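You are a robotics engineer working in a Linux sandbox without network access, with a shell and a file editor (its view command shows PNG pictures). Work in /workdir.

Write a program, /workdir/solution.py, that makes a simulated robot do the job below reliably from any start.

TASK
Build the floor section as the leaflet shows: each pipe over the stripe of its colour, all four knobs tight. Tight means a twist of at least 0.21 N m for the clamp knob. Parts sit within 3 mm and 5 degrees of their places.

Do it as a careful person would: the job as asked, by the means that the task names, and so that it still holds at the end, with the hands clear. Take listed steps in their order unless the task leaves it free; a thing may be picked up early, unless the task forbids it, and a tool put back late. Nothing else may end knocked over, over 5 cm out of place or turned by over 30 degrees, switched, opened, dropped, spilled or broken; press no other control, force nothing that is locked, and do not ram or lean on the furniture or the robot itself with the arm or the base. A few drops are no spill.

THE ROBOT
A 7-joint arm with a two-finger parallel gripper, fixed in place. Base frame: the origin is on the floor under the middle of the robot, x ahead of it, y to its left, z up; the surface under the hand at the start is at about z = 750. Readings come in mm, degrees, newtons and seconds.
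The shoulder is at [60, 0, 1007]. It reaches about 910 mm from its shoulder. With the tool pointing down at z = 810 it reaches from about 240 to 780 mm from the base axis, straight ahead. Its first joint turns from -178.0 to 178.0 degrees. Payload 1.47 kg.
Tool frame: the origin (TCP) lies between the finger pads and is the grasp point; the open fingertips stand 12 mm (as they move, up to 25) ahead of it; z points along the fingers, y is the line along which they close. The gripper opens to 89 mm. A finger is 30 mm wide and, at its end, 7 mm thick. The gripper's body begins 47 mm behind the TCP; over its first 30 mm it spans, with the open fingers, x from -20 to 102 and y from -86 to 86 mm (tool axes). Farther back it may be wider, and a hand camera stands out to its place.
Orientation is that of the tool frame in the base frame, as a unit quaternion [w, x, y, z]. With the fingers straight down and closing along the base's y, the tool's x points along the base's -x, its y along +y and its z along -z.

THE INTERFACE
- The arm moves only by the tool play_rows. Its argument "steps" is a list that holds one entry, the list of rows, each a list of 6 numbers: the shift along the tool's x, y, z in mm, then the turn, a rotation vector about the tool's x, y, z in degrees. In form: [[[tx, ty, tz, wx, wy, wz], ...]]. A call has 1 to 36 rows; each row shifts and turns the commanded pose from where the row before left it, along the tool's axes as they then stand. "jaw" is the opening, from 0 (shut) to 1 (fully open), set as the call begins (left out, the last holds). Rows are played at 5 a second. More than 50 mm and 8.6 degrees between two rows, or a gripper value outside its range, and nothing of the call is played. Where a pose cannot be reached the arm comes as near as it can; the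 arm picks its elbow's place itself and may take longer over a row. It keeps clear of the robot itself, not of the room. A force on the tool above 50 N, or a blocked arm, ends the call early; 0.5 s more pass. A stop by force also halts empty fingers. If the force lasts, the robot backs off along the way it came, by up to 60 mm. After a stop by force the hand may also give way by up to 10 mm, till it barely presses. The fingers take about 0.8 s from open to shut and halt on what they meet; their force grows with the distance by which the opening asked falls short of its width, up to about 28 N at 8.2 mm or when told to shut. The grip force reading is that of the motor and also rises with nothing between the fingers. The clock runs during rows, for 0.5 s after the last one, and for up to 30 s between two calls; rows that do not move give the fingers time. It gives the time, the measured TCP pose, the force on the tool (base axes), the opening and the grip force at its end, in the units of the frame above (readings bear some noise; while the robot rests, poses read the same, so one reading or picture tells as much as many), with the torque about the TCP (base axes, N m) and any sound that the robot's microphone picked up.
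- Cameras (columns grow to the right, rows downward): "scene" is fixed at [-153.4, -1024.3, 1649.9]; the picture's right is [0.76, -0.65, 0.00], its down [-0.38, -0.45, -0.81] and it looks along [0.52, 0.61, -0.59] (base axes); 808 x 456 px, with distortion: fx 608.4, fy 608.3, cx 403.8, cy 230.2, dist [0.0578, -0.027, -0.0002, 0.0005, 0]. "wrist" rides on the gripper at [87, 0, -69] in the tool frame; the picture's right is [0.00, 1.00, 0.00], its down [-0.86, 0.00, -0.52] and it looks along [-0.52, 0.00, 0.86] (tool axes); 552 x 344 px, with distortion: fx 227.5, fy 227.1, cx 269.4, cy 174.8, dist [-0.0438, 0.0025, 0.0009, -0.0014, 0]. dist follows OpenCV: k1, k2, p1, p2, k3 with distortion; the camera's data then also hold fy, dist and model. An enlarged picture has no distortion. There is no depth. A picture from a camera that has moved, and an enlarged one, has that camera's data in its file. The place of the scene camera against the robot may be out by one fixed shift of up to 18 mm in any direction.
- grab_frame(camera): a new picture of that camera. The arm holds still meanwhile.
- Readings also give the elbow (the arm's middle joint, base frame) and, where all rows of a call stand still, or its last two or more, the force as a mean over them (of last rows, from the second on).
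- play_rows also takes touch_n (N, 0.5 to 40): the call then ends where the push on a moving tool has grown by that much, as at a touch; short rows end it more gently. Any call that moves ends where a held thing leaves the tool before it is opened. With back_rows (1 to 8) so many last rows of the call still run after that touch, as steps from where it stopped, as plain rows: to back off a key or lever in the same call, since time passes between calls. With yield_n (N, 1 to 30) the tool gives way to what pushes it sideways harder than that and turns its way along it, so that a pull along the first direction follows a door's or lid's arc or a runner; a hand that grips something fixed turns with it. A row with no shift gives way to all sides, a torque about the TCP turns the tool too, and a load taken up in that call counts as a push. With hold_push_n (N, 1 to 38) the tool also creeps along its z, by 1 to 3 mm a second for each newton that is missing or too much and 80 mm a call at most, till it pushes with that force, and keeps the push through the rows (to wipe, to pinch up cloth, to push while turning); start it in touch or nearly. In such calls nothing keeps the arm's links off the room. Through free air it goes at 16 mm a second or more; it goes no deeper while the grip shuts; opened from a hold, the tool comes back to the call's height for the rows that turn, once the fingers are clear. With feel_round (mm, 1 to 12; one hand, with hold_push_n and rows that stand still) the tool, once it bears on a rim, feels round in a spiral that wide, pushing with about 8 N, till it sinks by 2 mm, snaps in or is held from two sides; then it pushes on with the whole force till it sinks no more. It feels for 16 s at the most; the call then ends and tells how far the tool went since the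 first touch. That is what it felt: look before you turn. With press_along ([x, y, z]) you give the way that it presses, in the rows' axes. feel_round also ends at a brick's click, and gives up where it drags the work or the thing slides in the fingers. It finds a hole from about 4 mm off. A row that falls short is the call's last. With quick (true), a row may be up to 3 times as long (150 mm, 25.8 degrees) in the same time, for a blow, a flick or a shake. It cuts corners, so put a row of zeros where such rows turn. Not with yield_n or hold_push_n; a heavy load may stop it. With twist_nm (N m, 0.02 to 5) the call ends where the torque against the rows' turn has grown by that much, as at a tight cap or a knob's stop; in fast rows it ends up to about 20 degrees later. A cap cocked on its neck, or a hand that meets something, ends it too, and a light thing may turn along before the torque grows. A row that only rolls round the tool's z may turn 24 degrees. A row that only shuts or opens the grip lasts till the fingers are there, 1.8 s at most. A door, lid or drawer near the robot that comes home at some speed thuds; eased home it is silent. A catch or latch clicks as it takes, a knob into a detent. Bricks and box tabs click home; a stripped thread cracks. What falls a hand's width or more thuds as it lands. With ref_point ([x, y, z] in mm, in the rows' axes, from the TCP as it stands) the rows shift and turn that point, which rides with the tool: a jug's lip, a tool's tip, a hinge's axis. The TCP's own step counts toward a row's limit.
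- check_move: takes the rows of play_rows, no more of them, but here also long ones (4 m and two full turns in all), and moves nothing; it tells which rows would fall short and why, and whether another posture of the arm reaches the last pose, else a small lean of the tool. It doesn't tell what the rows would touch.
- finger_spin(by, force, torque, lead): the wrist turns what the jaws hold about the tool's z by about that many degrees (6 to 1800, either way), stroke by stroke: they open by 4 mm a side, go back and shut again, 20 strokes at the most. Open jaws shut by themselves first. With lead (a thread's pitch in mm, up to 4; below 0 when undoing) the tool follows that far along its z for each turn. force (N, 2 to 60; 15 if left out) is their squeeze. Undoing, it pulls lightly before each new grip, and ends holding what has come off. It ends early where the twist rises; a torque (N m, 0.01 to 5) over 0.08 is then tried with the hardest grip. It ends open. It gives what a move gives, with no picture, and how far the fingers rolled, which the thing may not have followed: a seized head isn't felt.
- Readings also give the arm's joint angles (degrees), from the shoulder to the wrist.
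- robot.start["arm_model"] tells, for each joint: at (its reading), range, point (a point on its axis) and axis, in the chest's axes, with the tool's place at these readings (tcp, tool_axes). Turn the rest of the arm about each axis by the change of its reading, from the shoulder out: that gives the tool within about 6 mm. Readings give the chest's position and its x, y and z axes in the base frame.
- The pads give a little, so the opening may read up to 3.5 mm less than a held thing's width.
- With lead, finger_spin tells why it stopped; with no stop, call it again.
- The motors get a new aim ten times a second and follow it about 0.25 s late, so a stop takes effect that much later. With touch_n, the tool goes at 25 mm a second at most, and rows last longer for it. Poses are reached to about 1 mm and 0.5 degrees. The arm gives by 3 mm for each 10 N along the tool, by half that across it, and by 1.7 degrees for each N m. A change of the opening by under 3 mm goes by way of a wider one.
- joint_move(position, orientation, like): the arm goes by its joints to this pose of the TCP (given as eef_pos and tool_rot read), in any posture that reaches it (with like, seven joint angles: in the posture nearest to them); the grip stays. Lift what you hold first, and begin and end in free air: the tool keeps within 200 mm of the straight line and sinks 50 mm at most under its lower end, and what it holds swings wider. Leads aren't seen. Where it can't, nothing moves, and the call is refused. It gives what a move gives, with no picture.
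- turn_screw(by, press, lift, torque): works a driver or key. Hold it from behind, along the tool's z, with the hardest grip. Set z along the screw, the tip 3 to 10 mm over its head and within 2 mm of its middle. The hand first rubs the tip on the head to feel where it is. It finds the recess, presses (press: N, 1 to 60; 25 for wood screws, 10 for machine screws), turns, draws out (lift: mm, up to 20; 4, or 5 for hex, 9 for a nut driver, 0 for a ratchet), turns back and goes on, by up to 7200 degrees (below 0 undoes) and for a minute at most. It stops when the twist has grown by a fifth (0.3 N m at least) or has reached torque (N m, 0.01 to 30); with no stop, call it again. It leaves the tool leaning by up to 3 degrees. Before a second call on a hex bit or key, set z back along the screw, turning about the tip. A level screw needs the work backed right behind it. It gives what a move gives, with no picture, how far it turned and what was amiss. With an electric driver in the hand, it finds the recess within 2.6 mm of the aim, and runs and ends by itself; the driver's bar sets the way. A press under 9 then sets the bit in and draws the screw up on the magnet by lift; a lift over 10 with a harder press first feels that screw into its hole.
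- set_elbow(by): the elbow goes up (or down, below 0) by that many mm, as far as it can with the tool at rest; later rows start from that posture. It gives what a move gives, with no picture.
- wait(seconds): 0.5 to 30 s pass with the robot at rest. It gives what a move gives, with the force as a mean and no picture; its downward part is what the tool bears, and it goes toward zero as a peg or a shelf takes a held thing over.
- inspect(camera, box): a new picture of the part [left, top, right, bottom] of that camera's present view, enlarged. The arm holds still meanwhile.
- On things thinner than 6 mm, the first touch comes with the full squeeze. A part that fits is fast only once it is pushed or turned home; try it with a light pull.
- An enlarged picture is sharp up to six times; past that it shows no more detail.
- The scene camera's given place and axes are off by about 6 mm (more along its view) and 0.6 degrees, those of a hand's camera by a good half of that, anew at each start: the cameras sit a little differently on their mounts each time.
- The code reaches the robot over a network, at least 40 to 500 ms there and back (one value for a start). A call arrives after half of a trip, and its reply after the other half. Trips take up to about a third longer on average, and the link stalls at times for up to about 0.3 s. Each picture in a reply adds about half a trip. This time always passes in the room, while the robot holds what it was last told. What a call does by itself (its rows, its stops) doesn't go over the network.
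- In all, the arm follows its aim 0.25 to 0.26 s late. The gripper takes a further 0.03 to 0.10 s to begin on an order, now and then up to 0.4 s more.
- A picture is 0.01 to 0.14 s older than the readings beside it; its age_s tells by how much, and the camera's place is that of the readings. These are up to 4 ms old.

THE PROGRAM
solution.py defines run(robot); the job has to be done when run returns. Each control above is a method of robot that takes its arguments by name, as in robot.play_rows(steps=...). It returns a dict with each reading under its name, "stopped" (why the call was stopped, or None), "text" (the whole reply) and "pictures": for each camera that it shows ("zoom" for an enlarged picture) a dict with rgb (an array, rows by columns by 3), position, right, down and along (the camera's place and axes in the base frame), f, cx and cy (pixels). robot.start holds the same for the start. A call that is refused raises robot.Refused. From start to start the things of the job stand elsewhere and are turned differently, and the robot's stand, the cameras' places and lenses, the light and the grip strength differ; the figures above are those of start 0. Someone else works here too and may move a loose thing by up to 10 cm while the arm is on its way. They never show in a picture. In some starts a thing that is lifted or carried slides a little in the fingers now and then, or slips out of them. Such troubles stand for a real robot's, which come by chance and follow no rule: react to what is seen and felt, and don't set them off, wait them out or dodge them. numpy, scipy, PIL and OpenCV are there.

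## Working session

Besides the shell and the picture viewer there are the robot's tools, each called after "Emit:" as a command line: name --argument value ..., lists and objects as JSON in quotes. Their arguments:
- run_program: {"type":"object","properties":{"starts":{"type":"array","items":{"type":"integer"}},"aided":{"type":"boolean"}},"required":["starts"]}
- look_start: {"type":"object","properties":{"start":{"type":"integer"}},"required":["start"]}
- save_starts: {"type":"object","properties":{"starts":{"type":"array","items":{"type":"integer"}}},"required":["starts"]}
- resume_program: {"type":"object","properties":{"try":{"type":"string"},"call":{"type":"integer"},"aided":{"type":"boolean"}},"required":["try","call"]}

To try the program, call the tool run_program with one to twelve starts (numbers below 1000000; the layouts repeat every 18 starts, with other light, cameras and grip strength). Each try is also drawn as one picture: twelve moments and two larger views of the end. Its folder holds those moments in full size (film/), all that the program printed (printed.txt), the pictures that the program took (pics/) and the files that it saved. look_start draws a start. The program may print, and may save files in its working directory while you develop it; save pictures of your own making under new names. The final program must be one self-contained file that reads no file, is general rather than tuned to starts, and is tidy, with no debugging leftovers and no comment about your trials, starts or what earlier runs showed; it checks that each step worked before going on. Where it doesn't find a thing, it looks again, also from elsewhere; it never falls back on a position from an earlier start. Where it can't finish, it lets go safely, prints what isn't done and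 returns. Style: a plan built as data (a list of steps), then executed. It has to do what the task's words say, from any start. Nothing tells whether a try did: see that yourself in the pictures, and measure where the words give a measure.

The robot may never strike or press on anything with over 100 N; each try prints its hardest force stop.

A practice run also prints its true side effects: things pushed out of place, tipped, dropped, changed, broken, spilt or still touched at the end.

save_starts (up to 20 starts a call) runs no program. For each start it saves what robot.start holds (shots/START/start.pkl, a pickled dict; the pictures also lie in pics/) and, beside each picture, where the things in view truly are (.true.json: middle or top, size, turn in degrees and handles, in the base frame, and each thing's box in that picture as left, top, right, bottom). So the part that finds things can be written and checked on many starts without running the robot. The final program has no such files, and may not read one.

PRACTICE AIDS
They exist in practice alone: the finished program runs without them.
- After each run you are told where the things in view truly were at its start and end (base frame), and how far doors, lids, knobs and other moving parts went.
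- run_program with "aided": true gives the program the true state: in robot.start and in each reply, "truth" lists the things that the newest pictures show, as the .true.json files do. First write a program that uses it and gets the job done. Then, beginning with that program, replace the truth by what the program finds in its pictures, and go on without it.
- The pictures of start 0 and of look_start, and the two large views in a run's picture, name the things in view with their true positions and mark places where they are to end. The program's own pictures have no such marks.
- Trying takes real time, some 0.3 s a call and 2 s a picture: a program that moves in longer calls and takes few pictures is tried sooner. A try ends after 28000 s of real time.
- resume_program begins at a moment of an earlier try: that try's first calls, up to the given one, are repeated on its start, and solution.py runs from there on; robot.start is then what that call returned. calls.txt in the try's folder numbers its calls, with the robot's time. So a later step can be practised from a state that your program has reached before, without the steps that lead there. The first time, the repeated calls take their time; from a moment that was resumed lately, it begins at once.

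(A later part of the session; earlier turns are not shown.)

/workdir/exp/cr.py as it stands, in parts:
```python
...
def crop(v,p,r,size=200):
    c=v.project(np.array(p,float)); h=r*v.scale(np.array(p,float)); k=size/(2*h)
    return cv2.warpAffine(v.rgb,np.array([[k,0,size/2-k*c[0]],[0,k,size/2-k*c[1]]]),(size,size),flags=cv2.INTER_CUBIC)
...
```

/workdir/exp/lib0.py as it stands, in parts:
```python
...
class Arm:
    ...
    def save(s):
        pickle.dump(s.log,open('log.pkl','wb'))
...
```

View /workdir/runs/038_start124/film.png

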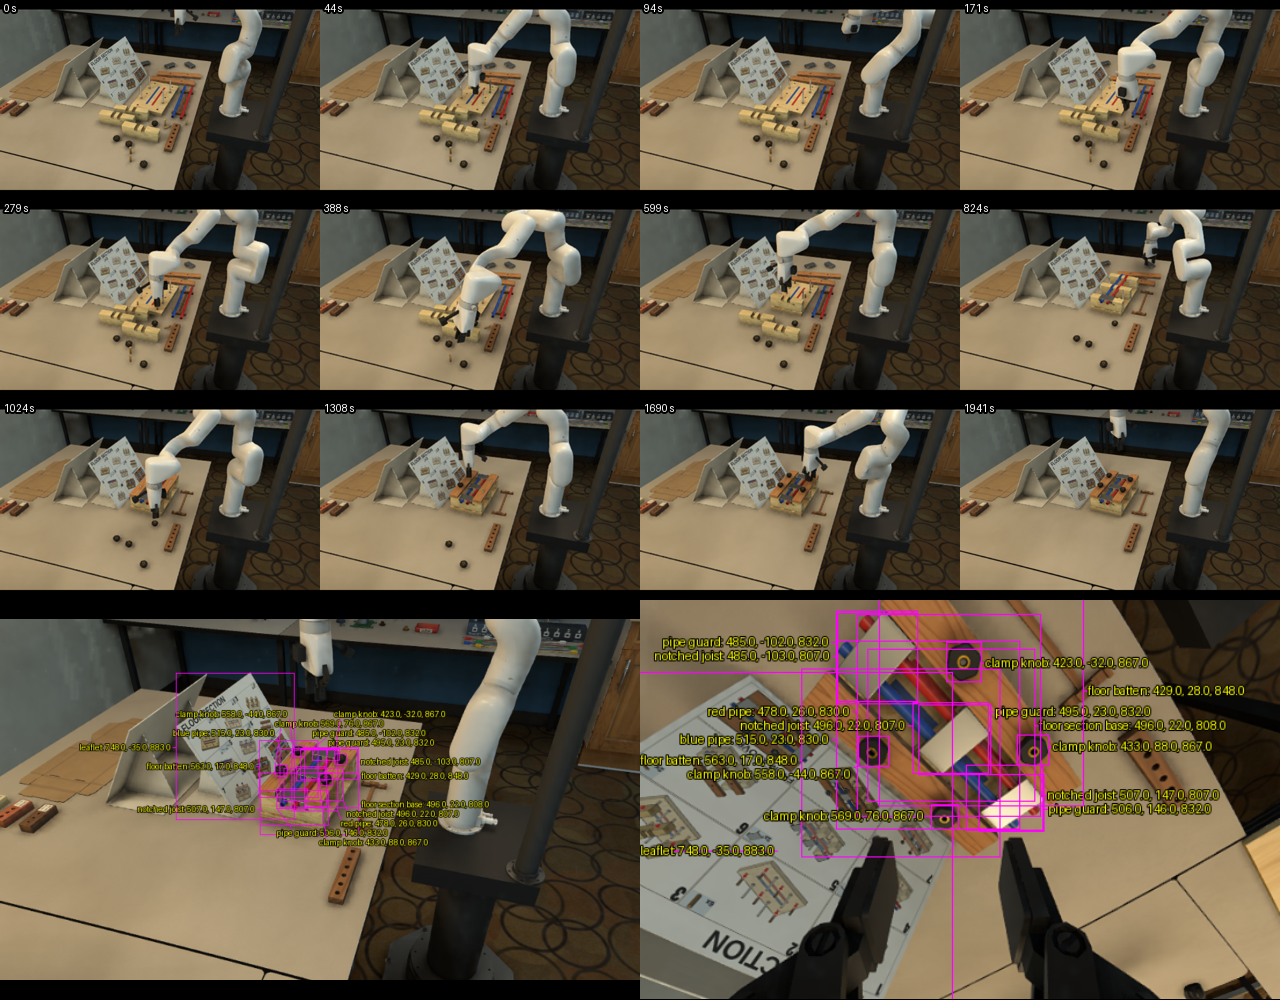

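View /workdir/runs/038_start130/film.png

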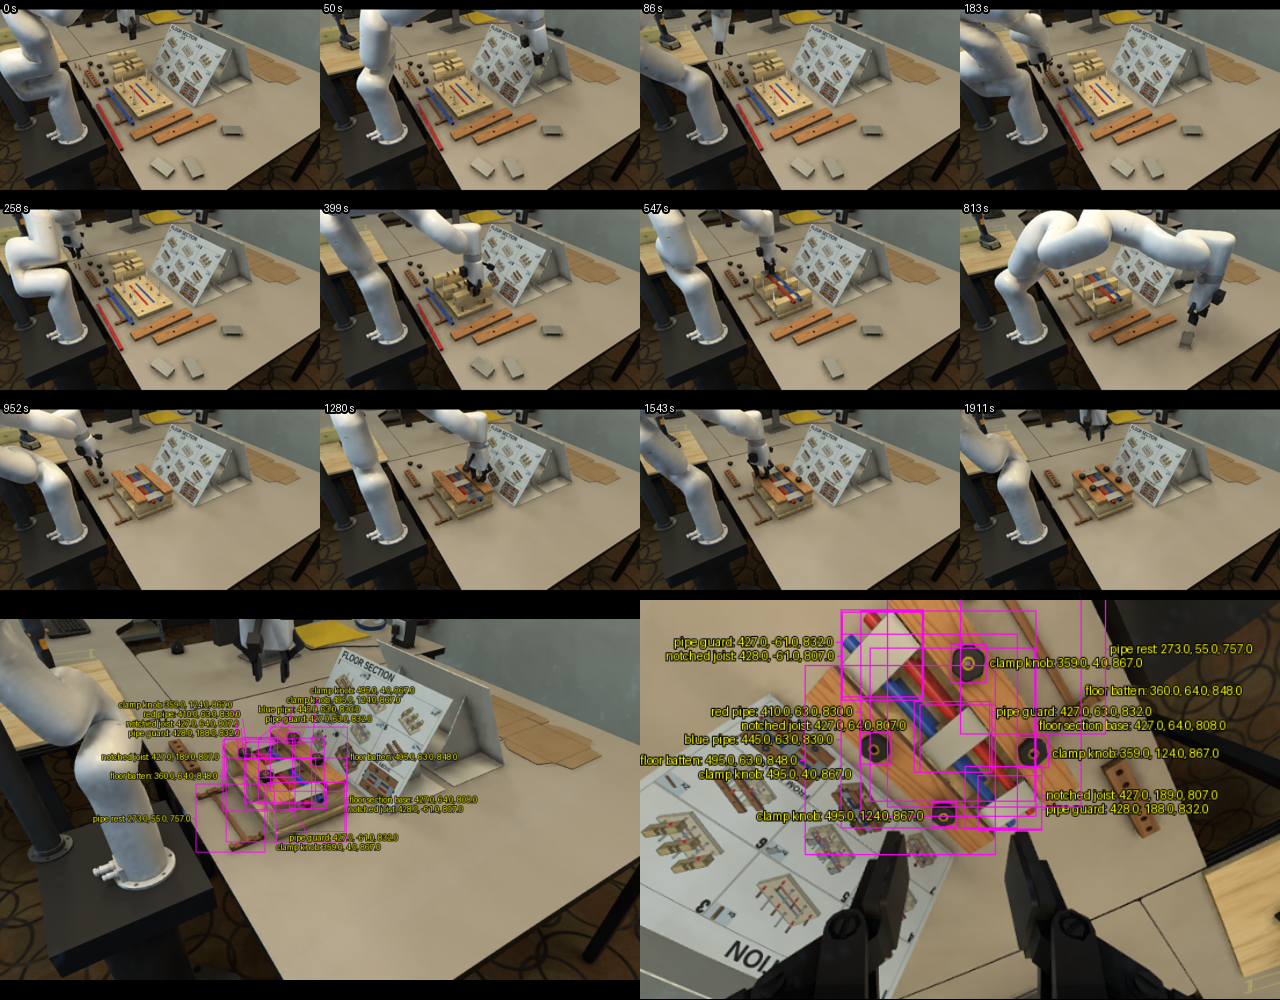

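```bash
cd /workdir && ls runs/038_start124/film; python3 - <<'E'
from PIL import Image
import os
os.makedirs('tmp_final',exist_ok=True)
ks=list(range(120,132))
for i in range(0,12,2):
    im=Image.new('RGB',(1280,1600))
    for j,k in enumerate(ks[i:i+2]):
        f=Image.open(f'runs/038_start{k}/film.png').crop((640,600,1280,1000)).resize((1280,800),Image.LANCZOS)
        im.paste(f,(0,800*j))
    im.save(f'tmp_final/end_{ks[i]}_{ks[i+1]}.png')
E
grep -n "PIPE\|GUARD\|BATTEN\|STUD\|JOIST" solution.py | head -40
```

```text
00_0s.png
01_44s.png
02_94s.png
03_171s.png
04_279s.png
05_388s.png
06_599s.png
07_824s.png
08_1024s.png
09_1308s.png
10_1690s.png
11_1941s.png
639:STUD_HEIGHT = 91.0
640:JOIST_ROWS = (-125.0, 0.0, 125.0)
641:HOLES = [(x, y) for x in JOIST_ROWS for y in (60.0, -60.0)]
642:BATTEN_ROWS = (68.0, -68.0)
643:STUDS = [(x, y) for y in BATTEN_ROWS for x in (-60.0, 60.0)]
685:STUD_TOPS = [Line(ring(3, STUD_HEIGHT, middle, 12), ANY, ANY) for middle in STUDS]
689:JOIST_TOP = [Line(rectangle(a, b, -18.7, 18.7, 31.5), PALE, PALE) for a, b in ((-92.4, -26.6), (-9.4, 9.4), (26.6, 92.4))]
690:JOIST_SIDE = Line(np.array([[x, y, 19] for x, y in [
693:JOIST_FACES = (JOIST_TOP + faces([JOIST_SIDE], *SIDES) + faces([slab(31, 18.7, 93)], *ENDS)
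695:GUARD_TOP = [slab(39.8, 21.6, 9.25, ANY, ANY)]
696:GUARD_LEGS = [Line(rectangle(x, x + 12, y, y + 1.5, 9.25)) for x in (-40, 28) for y in (-21.6, 20.1)]
697:GUARD_BODIES = [corners((-40, -22, 7.25), (40, 22, 9.25))] + [corners((x, y, -9.25), (x + 12, y + 2, 7.25))
699:GUARD_END = Line(np.array([[x, y, 40] for x, y in [(-9.25, -21.6), (9.25, -21.6), (9.25, -20.1), (-7.75, -20.1), (-7.75, 20.1),
701:GUARD_FACES = (GUARD_TOP + faces([slab(39.8, 21.6, -7.75)] + GUARD_LEGS, OVER)
702:               + faces([GUARD_END], ENDS[0], turned([0, 0, 180]) @ ENDS[0]))
703:BATTEN_TOP = [slab(149.7, 24.75, 9, RUDDY)] + bores(5.5, 9, [(-60, 0), (60, 0)])
704:BATTEN_FACES = faces(BATTEN_TOP, AS_IT_IS, OVER) + faces([slab(149.7, 8.75, 25)], *SIDES)
730:        return (Rod if self in PIPES else Box)(pose, -half, half)
740:        return GUARD_BODIES if self is GUARD else self.look.bodies or [corners(-half, half)]
758:        return [pose @ side @ spin for side in ([AS_IT_IS, flip] if self in (JOIST, GUARD, KNOB) else [AS_IT_IS]) for spin in spins]
762:        if self in (DOWEL, BATTEN) and pose[2, 2] < 0:
764:        if self in PIPES:
774:        return [turned([0, 0, yaw], [flip, 0, 0]) for flip in ((0, 180) if self in (DOWEL, BATTEN) else (0,)) for yaw in yaws]
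779:JOIST = Kind("joist", (186, 38, 63), (WOODY, 0.03, 0.7), Look(JOIST_TOP, tint=PALE), Look(JOIST_FACES, either=True, spacing=5.0),
782:RED_PIPE, BLUE_PIPE = PIPES = [
786:GUARD = Kind("guard", (80, 44, 18.5), (WOODY, -1, 0.3), Look(GUARD_TOP, either=True, spacing=3.0),
787:             Look(GUARD_FACES, either=True, spacing=3.0), strips=[(43.2, 9.25, AS_IT_IS), (43.2, -7.75, OVER)],
789:BATTEN = Kind("batten", (300, 50, 18), (RUDDY, 0.2, 1.0), Look(BATTEN_TOP, tint=RUDDY, spacing=5.0),
790:              Look(BATTEN_FACES, either=True, spacing=5.0), strips=[(49.5, 9, AS_IT_IS), (17.5, 25, SIDES[0])],
794:KIT = {RED_PIPE: 1, BLUE_PIPE: 1, JOIST: 3, BATTEN: 2, GUARD: 3, KNOB: 4, DOWEL: 6}
837:              (JOIST, [level([x, 0, 31.5], 90) for x in JOIST_ROWS]),
838:              (RED_PIPE, [level([0, STRIPE_ROWS[0], 54])]),
839:              (BLUE_PIPE, [level([0, STRIPE_ROWS[1], 54])]),
840:              (GUARD, [level([x, 0, 56], 90) for x in JOIST_ROWS]),
841:              (BATTEN, [level([0, y, 72]) for y in BATTEN_ROWS]),
842:              (KNOB, [level([x, y, 91]) for x, y in STUDS])]
846:        steps += [Step("inspect", "pipes and guards")] * (kind is GUARD)
909:            bare[near] &= np.isinf(inner) | (material not in ("base", JOIST, BATTEN))
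914:        if self.kind is GUARD:  # it may mirror the table
937:        if self.kind is GUARD and abs(pose[2, 0]) > 0.87:  # on end, it mirrors what stands round it
```

View /workdir/tmp_final/end_120_121.png

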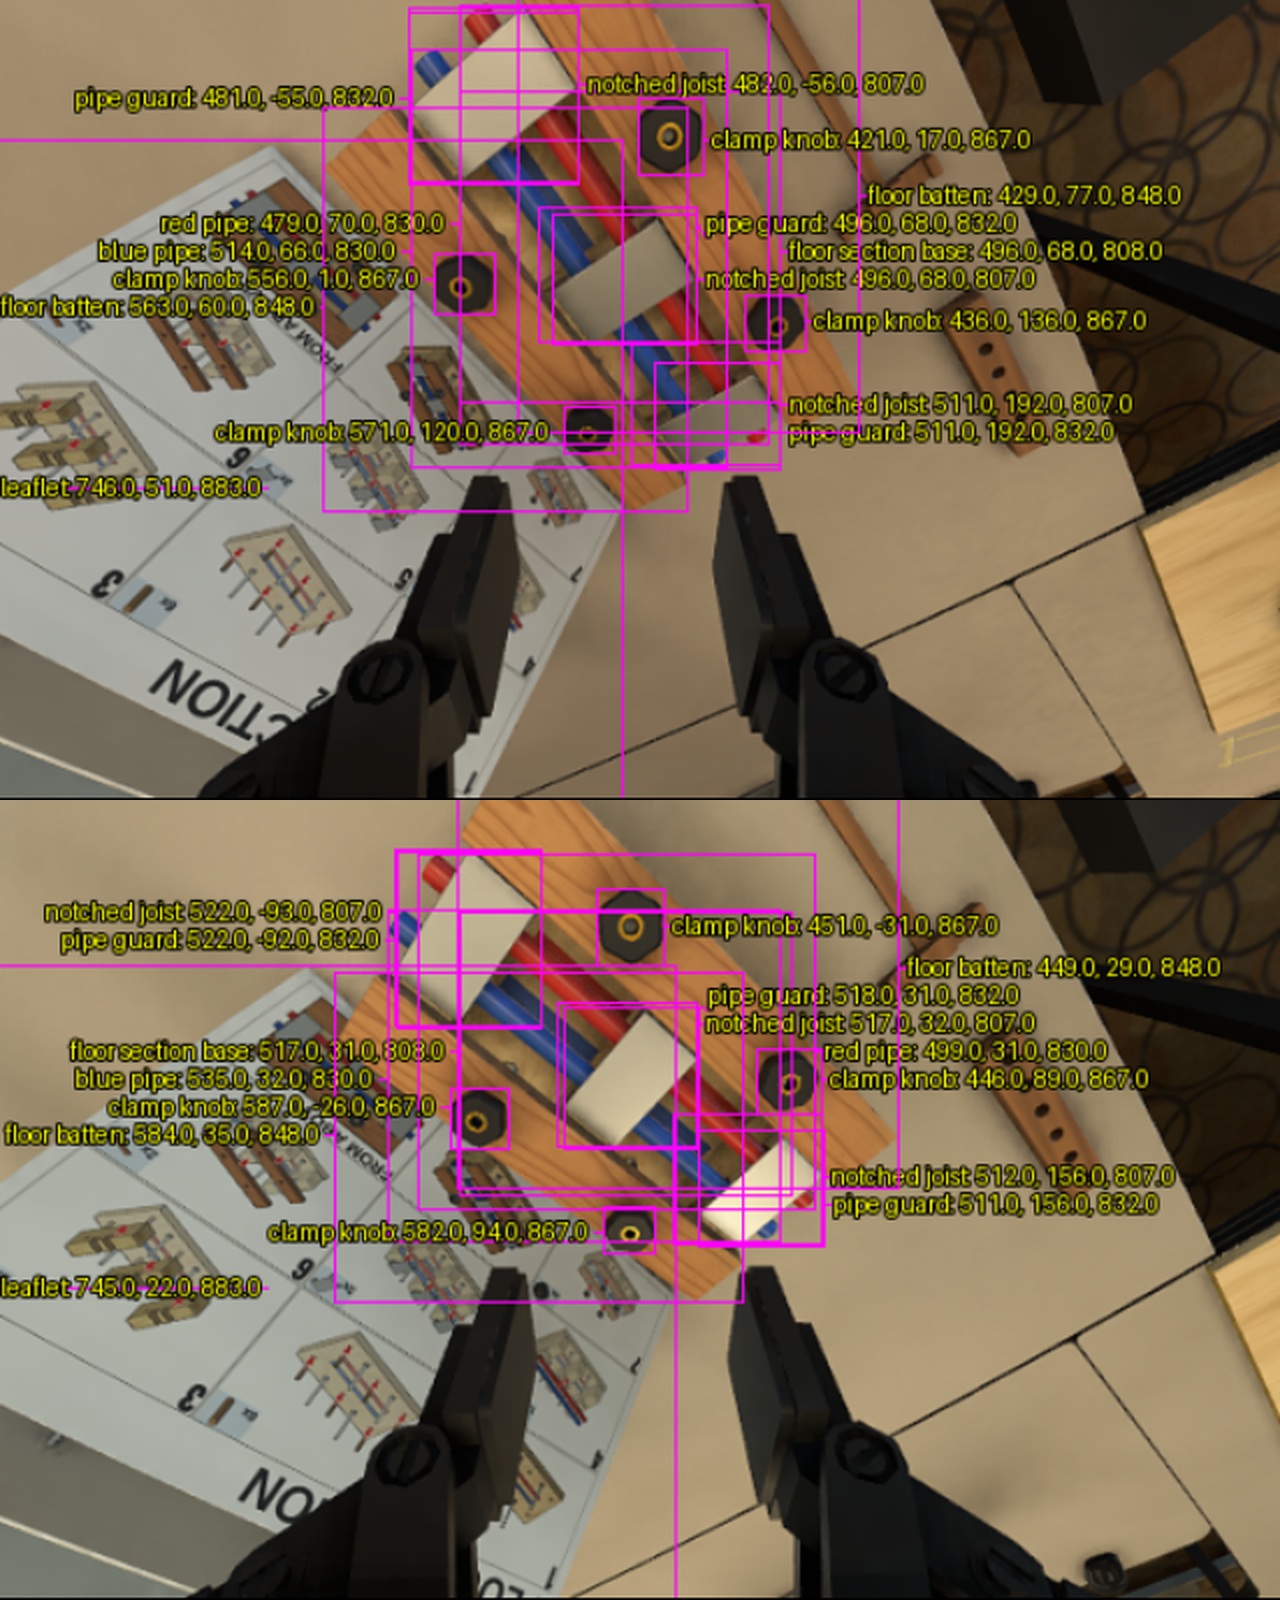

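View /workdir/tmp_final/end_122_123.png

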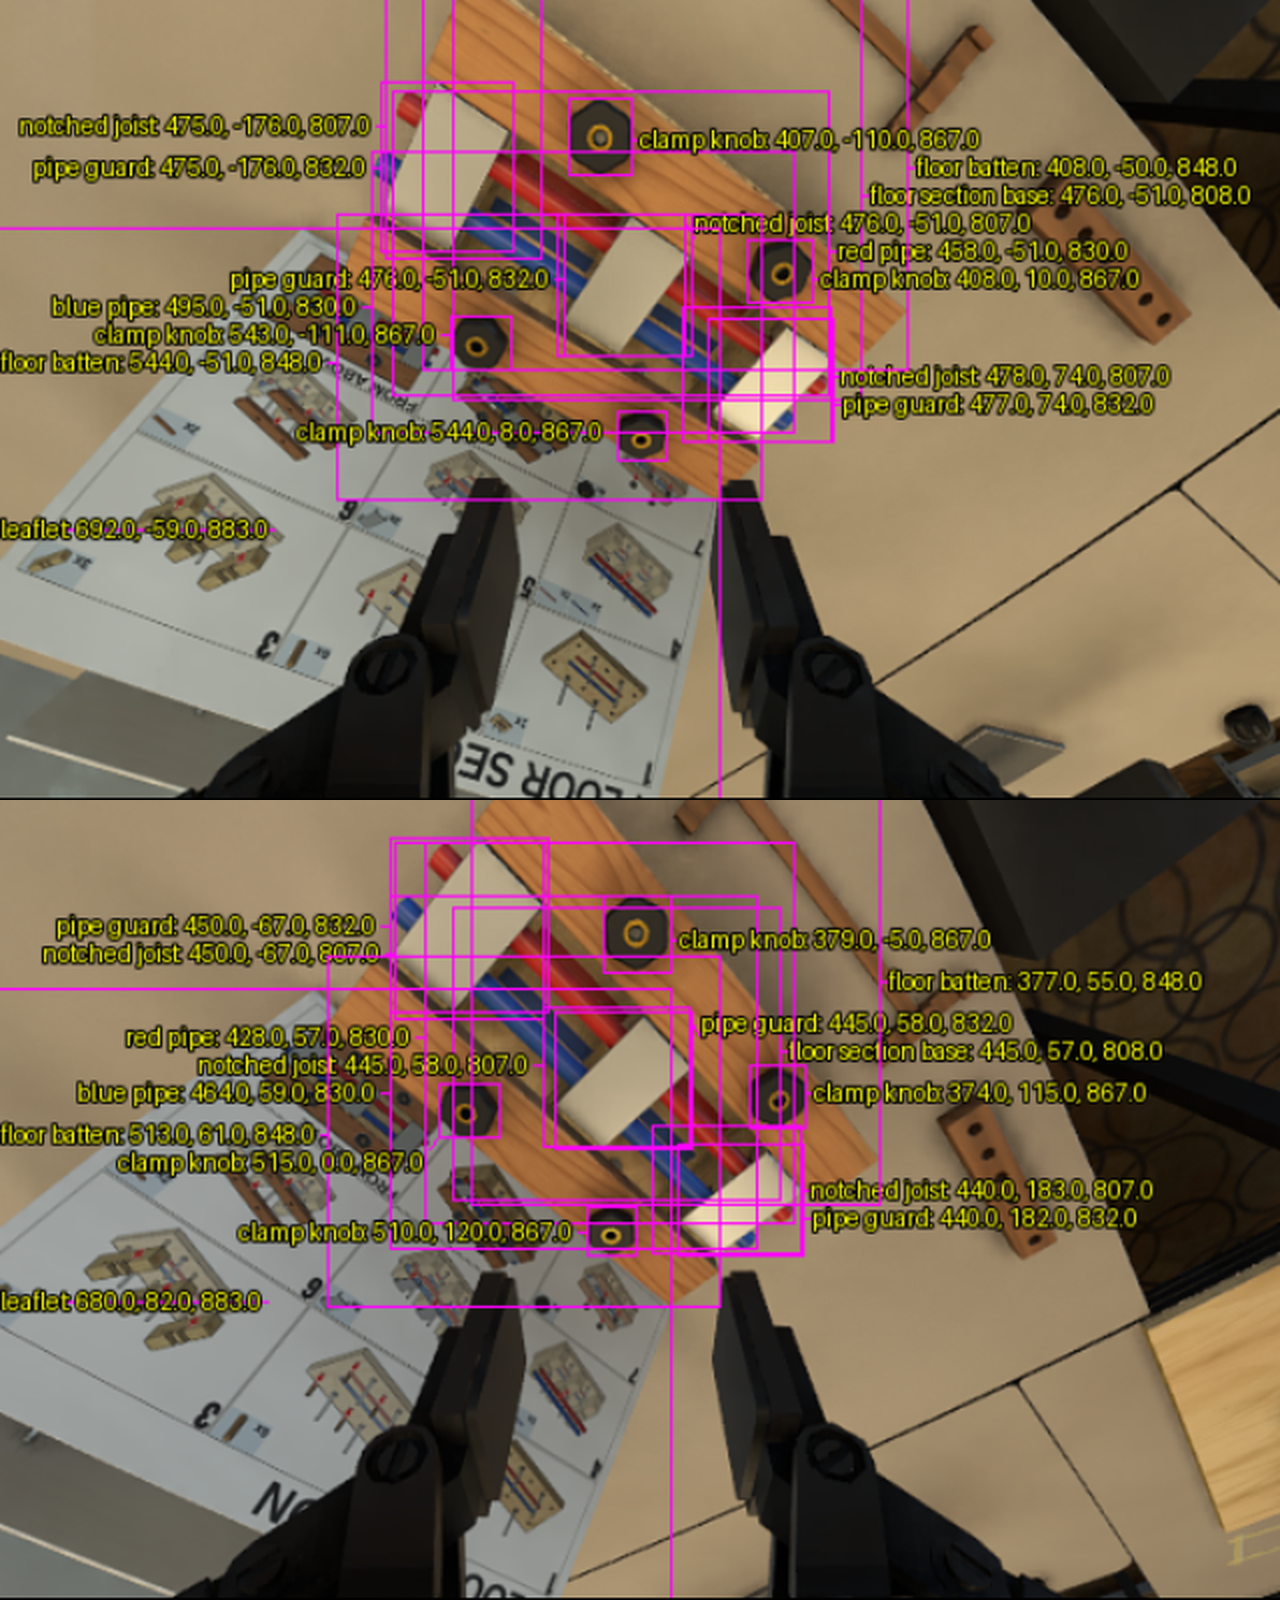

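View /workdir/tmp_final/end_124_125.png

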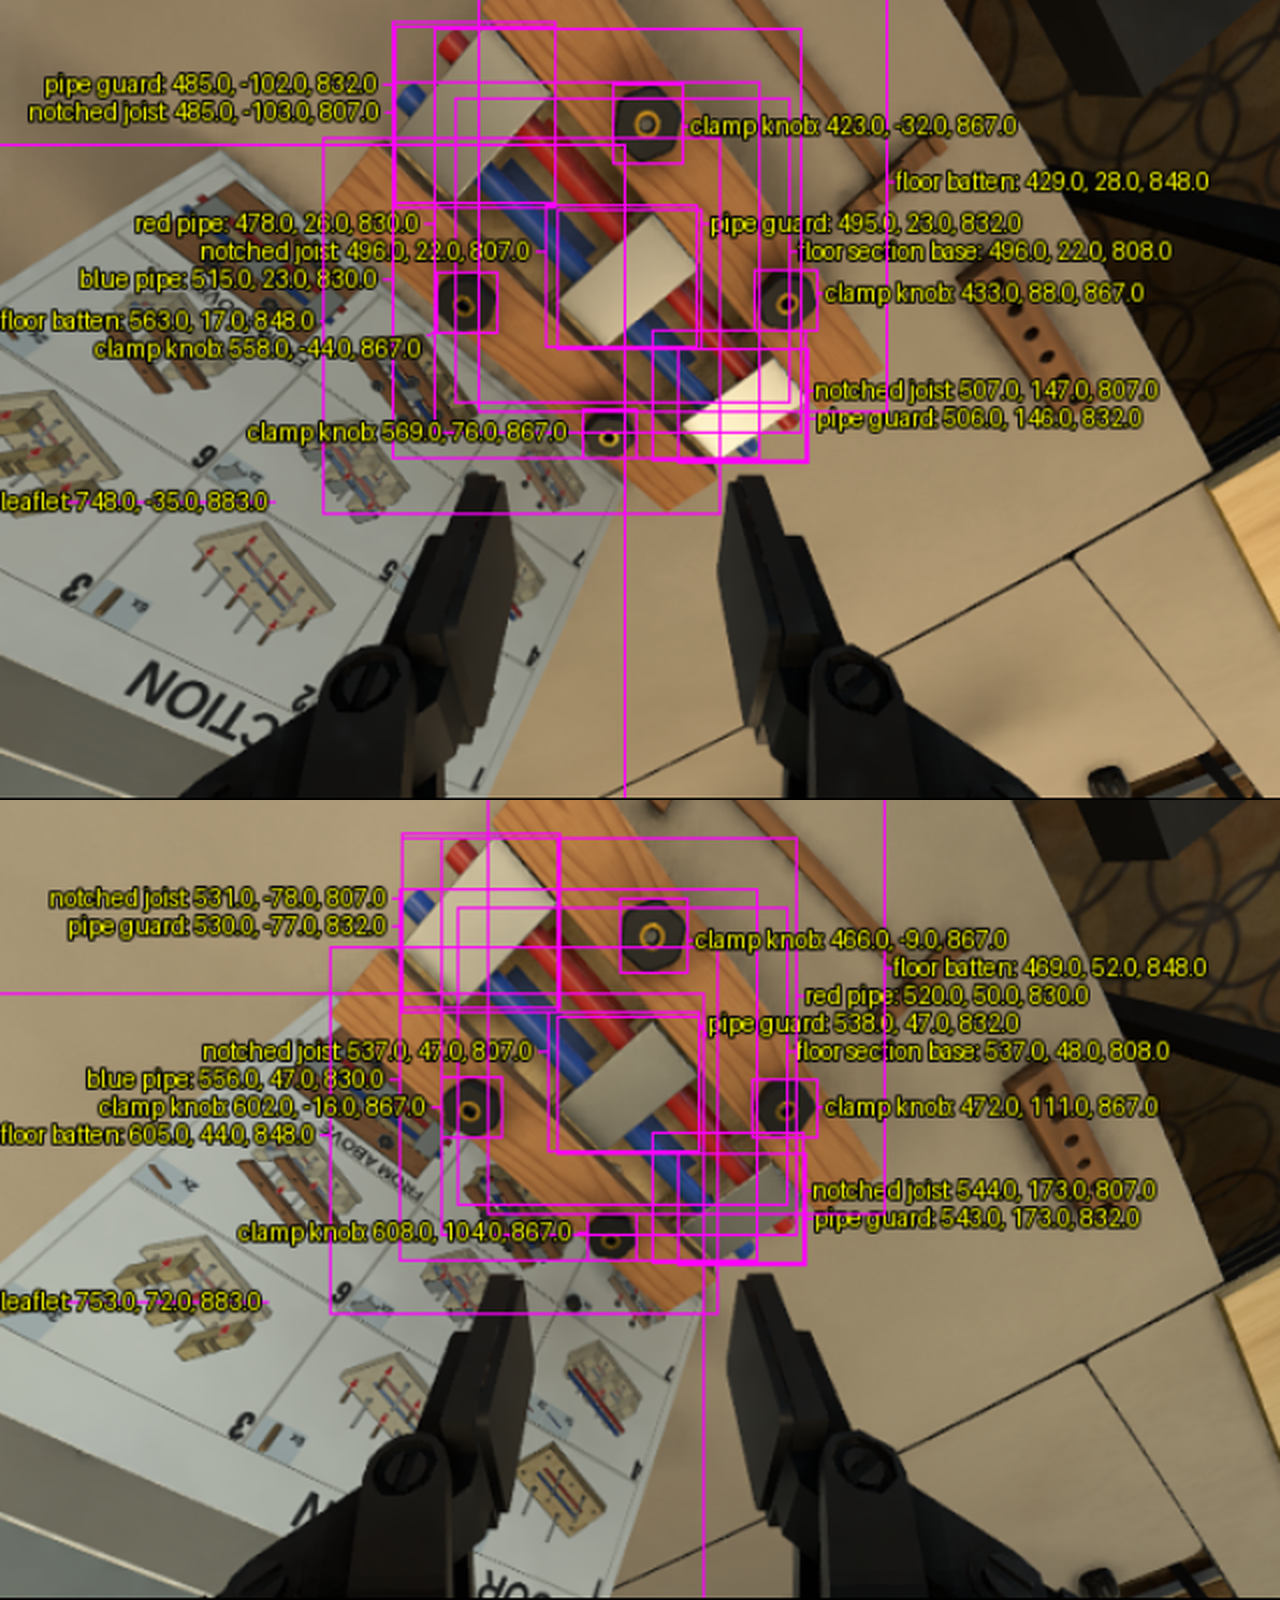

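View /workdir/tmp_final/end_126_127.png

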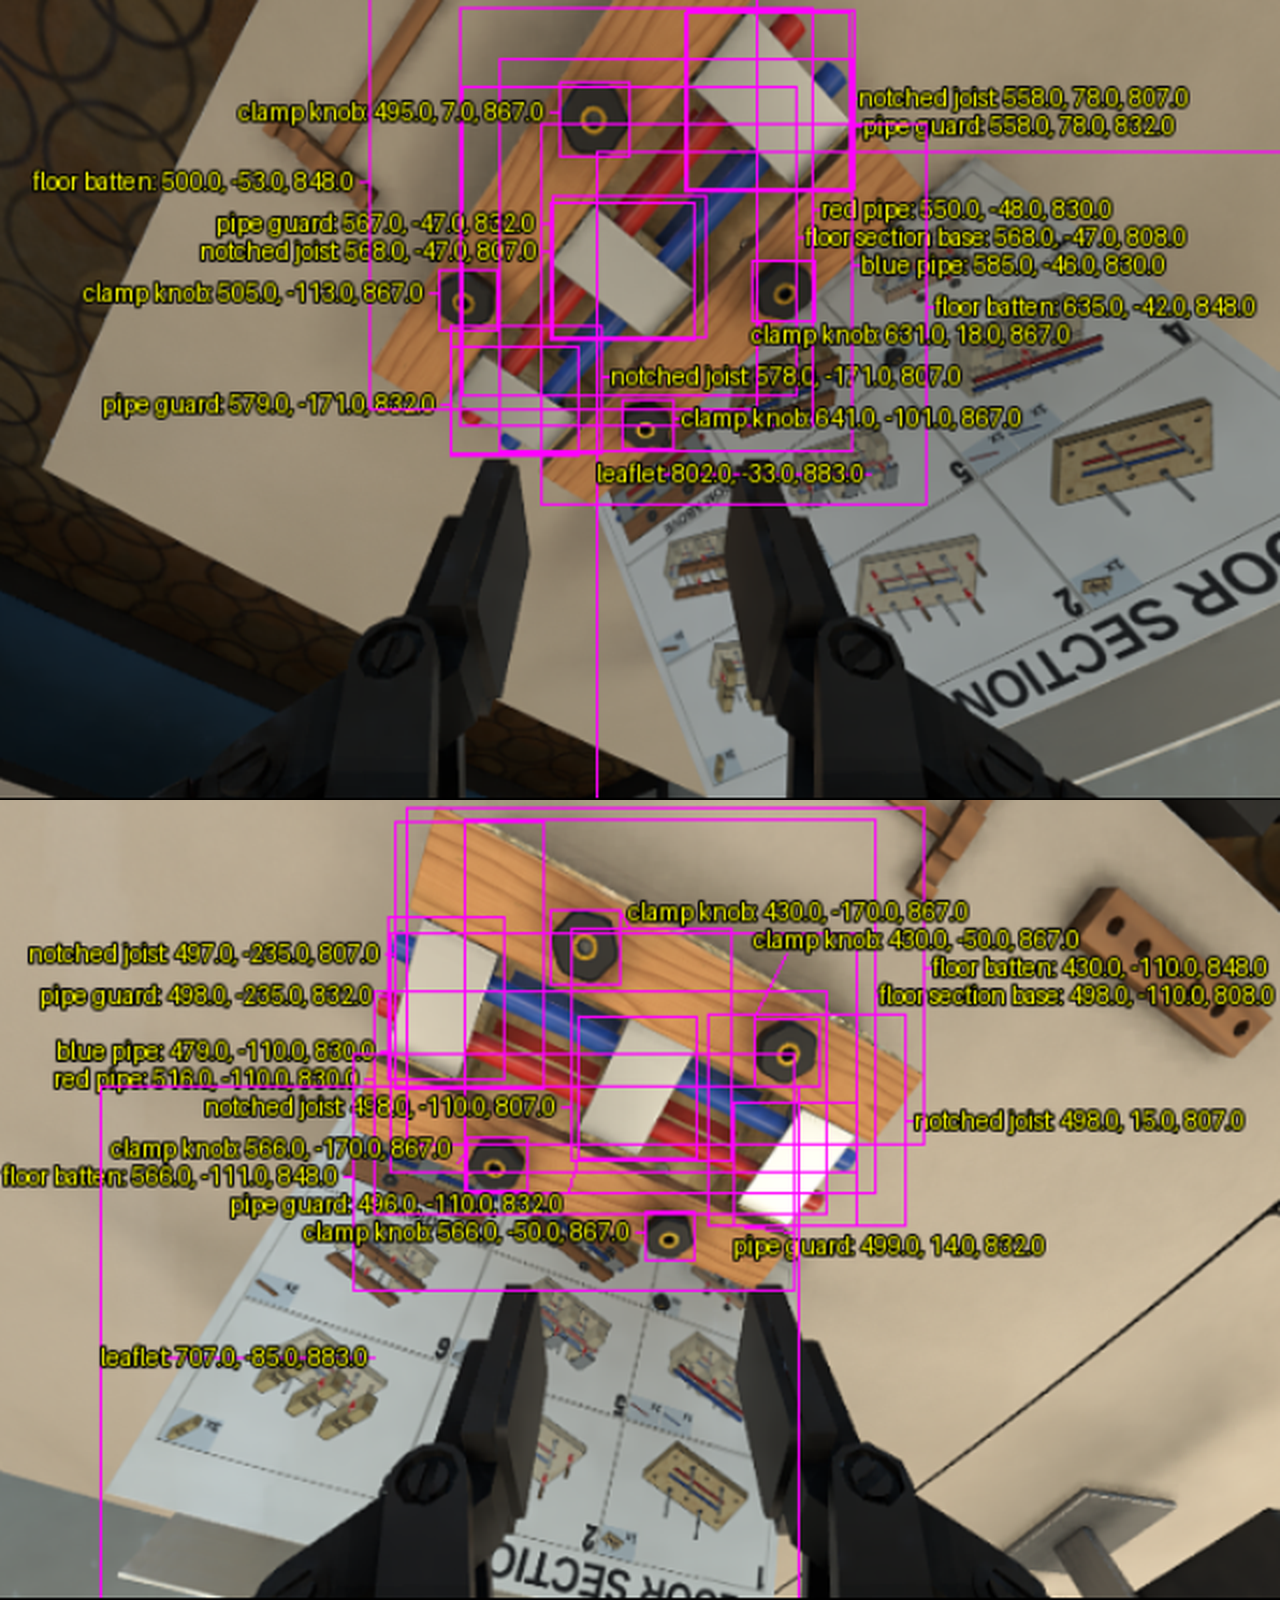

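View /workdir/tmp_final/end_128_129.png

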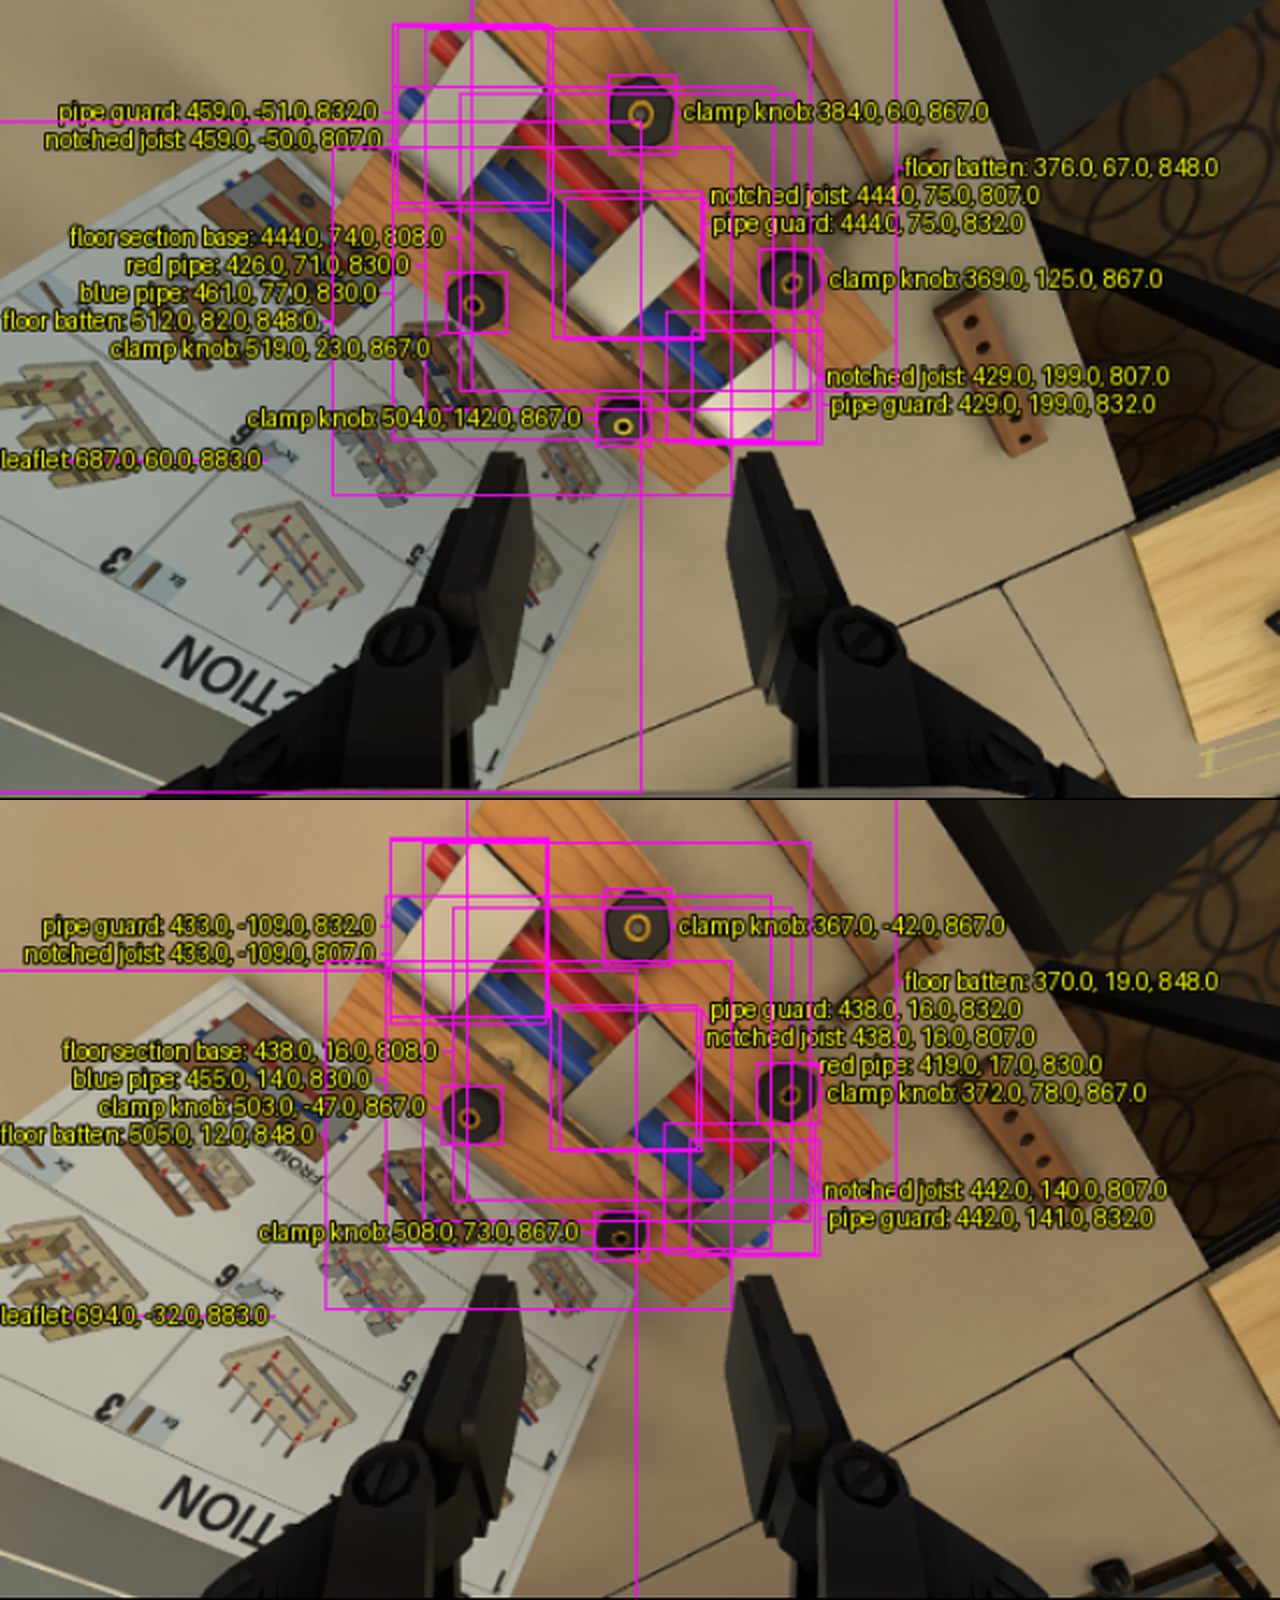

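View /workdir/tmp_final/end_130_131.png

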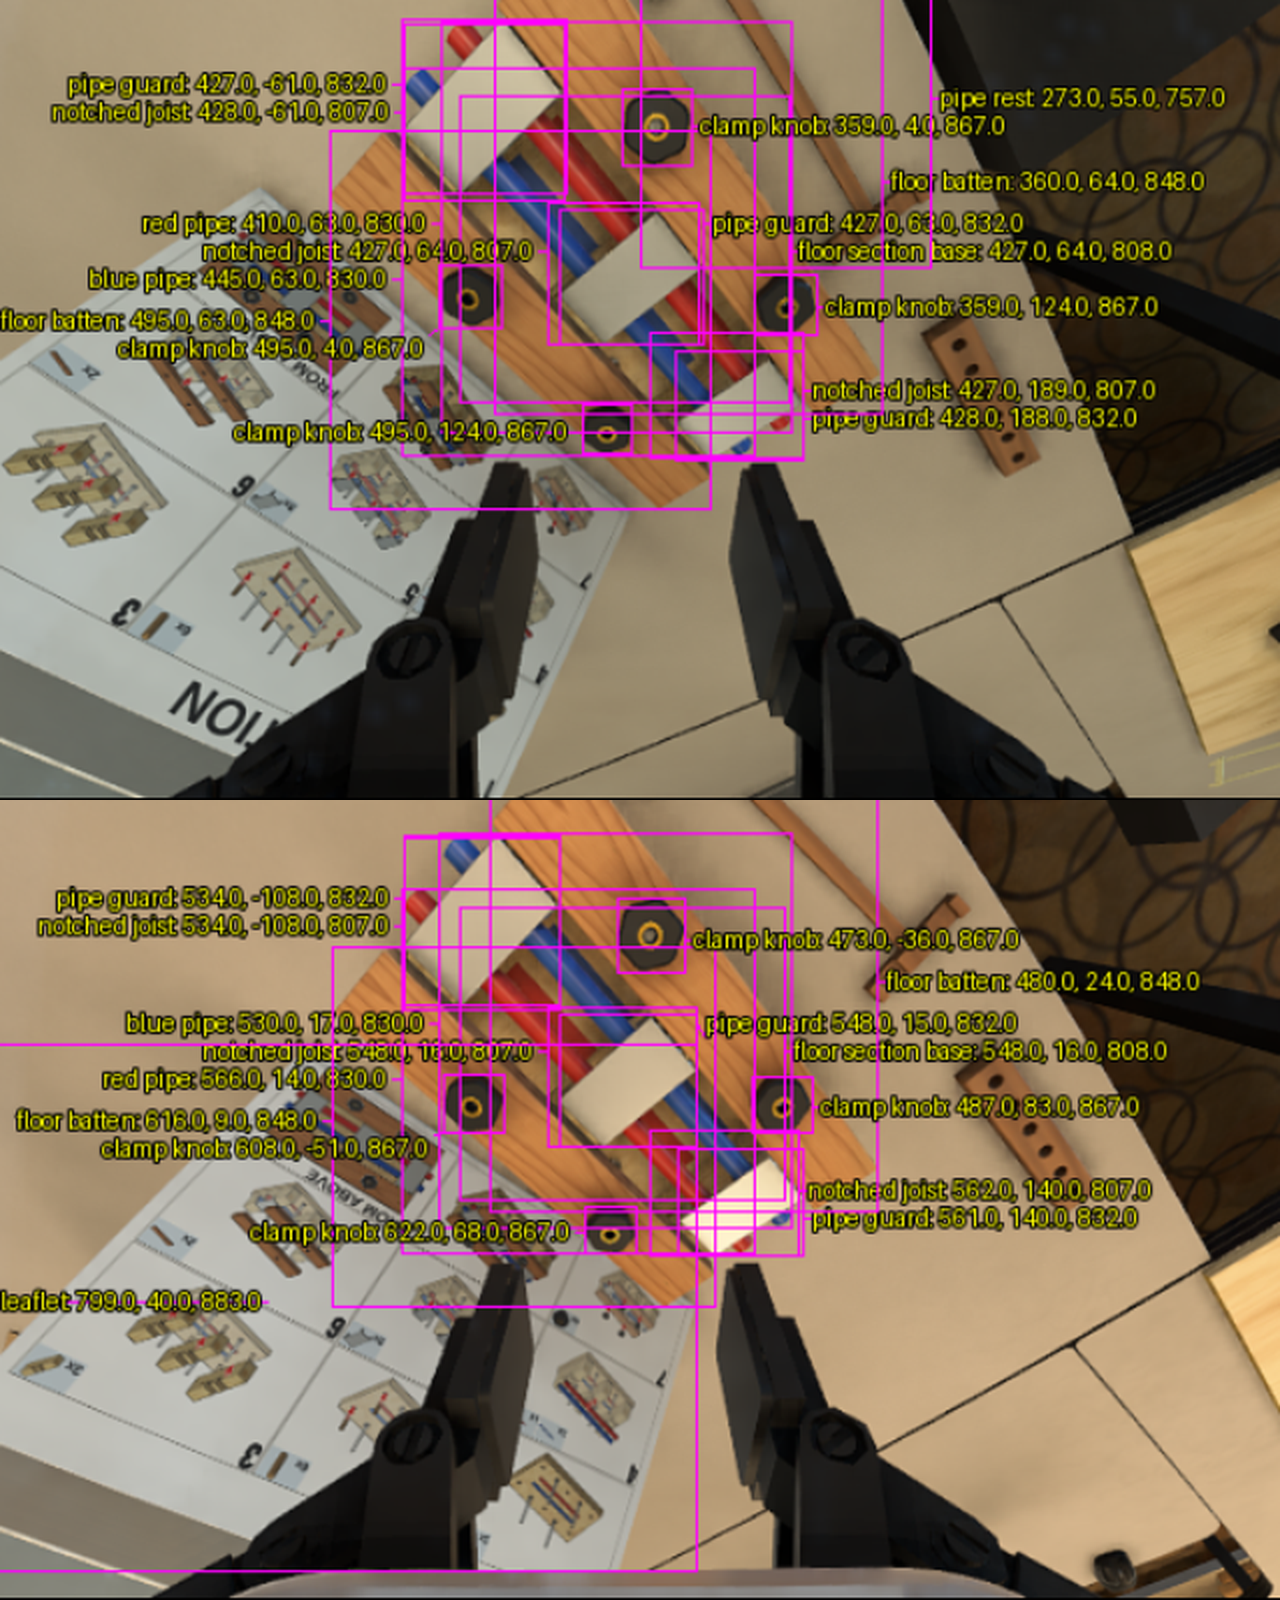

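```bash
cd /workdir && grep -n "STRIPE_ROWS" solution.py | head -3; grep -n "def " solution.py | sed -n '150,260p'
```

```text
644:STRIPE_ROWS = (-18.0, 18.0)  # red, blue
675:    return [Line(rectangle(-100, 100, y - 6, y + 6, 0), tint, tint) for y, tint in zip(STRIPE_ROWS, tints)]
838:              (RED_PIPE, [level([0, STRIPE_ROWS[0], 54])]),
1349:    def fixture(self, blocks, lines, chart):
1364:    def __init__(self, shoulder):
1380:    def set_leaflet(self, pose, margin):
1386:    def base_box(self):
1389:    def things(self, *without):
1395:    def section_things(self):
1403:    def section(self):
1407:    def section_look(self):
1410:    def levels(self, kind):
1414:    def level_under(self, point):
1418:    def boxes(self, *without):
1421:    def of_kind(self, kind):
1424:    def placed(self, kind):
1428:    def missing(self, kind):
1431:    def add_missing(self, views, chart, kinds=KIT, hints=()):
1435:    def learn(self, views):
1447:    def review(self, views, chart, hints=()):
1459:    def review_base(self, views):
1467:    def review_part(self, part, views):
1485:    def review_built(self, views):
1499:    def seat_fit(self, step, views, *without):
1505:    def in_place(self, step, pose, play):
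1510:    def in_notches(self, step, pose):
1516:    def free_spots(self, part, chain, rest, room, most=8):
1538:    def on_table(self, points, margin=0.0):
1558:    def on(self, part_pose):
1570:def way_out(pose):
1575:def grips(part, scene):
1608:    def __init__(self, chain, scene):
1613:    def begin_search(self):
1616:    def out_of_time(self):
1619:    def raised(self, pose):
1632:    def arm_is_clear(self, joints):
1636:    def strain(self, pose, opening, boxes):
1652:    def cover(self, part, without=None):
1658:    def grip_cost(self, part, grip, boxes):
1664:    def connected(self, start, goal):
1671:    def approachable(self, pose):
1677:    def passable(self, move):
1686:    def best_move(self, part, targets, drop=0.0, straight=False, without=None):
1707:    def can_grip(self, part, boxes, most=math.inf):
1711:    def moves_to(self, part, rest, sames, without, most):
1717:    def standing(self, part, without=None):
1726:    def righting(self, part, without=None):
1734:    def way_round(self, part):
1747:    def blockers(self, part):
1760:    def freeing(self, parts):
1772:    def shifts_to_open(self, part, boxes):
1777:        def room(shift):
1787:    def dragging(self, part):
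1799:    def air(self, pose):
1804:    def viewpoint(self, target, distance, heading, aslant=0):
1809:        def cost(option):
1823:    def route(self, start, goal):
1854:    def __init__(self, robot):
1865:    def hold(self, part):
1870:    def free_move(self, rows, opening=None):
1876:    def rise(self):
1886:    def travel(self, goal, opening=None):
1897:    def retreat(self, goal):
1906:    def lower(self, goal, guarded, force=4.0):
1918:    def press(self, z, force):
1926:    def shoot(self, points, bare=True):
1945:    def look(self, points, distance, heading=None, aslant=0):
1955:    def look_over(self, place, distance, headings, aslant=0):
1965:    def look_round(self, place, distance):
1975:def viewing_distance(kind):
1979:def calibrate(views, base):
1988:    def errors(values, traces):
2008:    def __init__(self, rig):
2013:    def begin(self):
2029:    def find_base(self):
2041:    def find_leaflet(self):
2054:    def feel_base(self):
2065:    def calibrate_camera(self, views):
2068:    def table_views(self):
2081:    def table_chart(self, views, screens):
2085:    def take_stock(self, views):
2100:    def look_again(self, place, distance, *hints):
2104:    def confirm(self):
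2118:    def search(self, place, distance=330):
2123:    def hunt(self, kind):
2138:    def track_base(self):
2166:def squared(pose, kind):
2178:    def __init__(self, robot):
2186:    def undone(self, plan):
2189:    def execute(self, plan):
2202:    def survey(self, step):
2208:    def fit(self, step):
2237:    def make_room(self, step):
2251:    def doubt(self, part, reason):
2258:    def move_aside(self, move):
2263:    def drag(self, part):
2276:    def check_bare(self, part, spot):
2290:    def aim_at(self, move):
2306:    def take(self, move):
2328:    def check_hold(self, beside=np.zeros((0, 3))):
2345:    def let_go(self):
2350:    def set_down(self, spot):
2361:    def recover(self, step=None):
2378:    def put_back(self):
2382:    def put_down_here(self):
2390:    def find_lost(self, step, pose):
2404:    def seat(self, step, move):
2419:    def insert(self, step, variant):
2443:    def peck(self, goal, kind):
2465:    def catch_thread(self):
2475:    def centre(self, target):
2484:    def press_home(self, step):
2495:    def push_home(self, step, part):
2515:    def check_seat(self, step):
```

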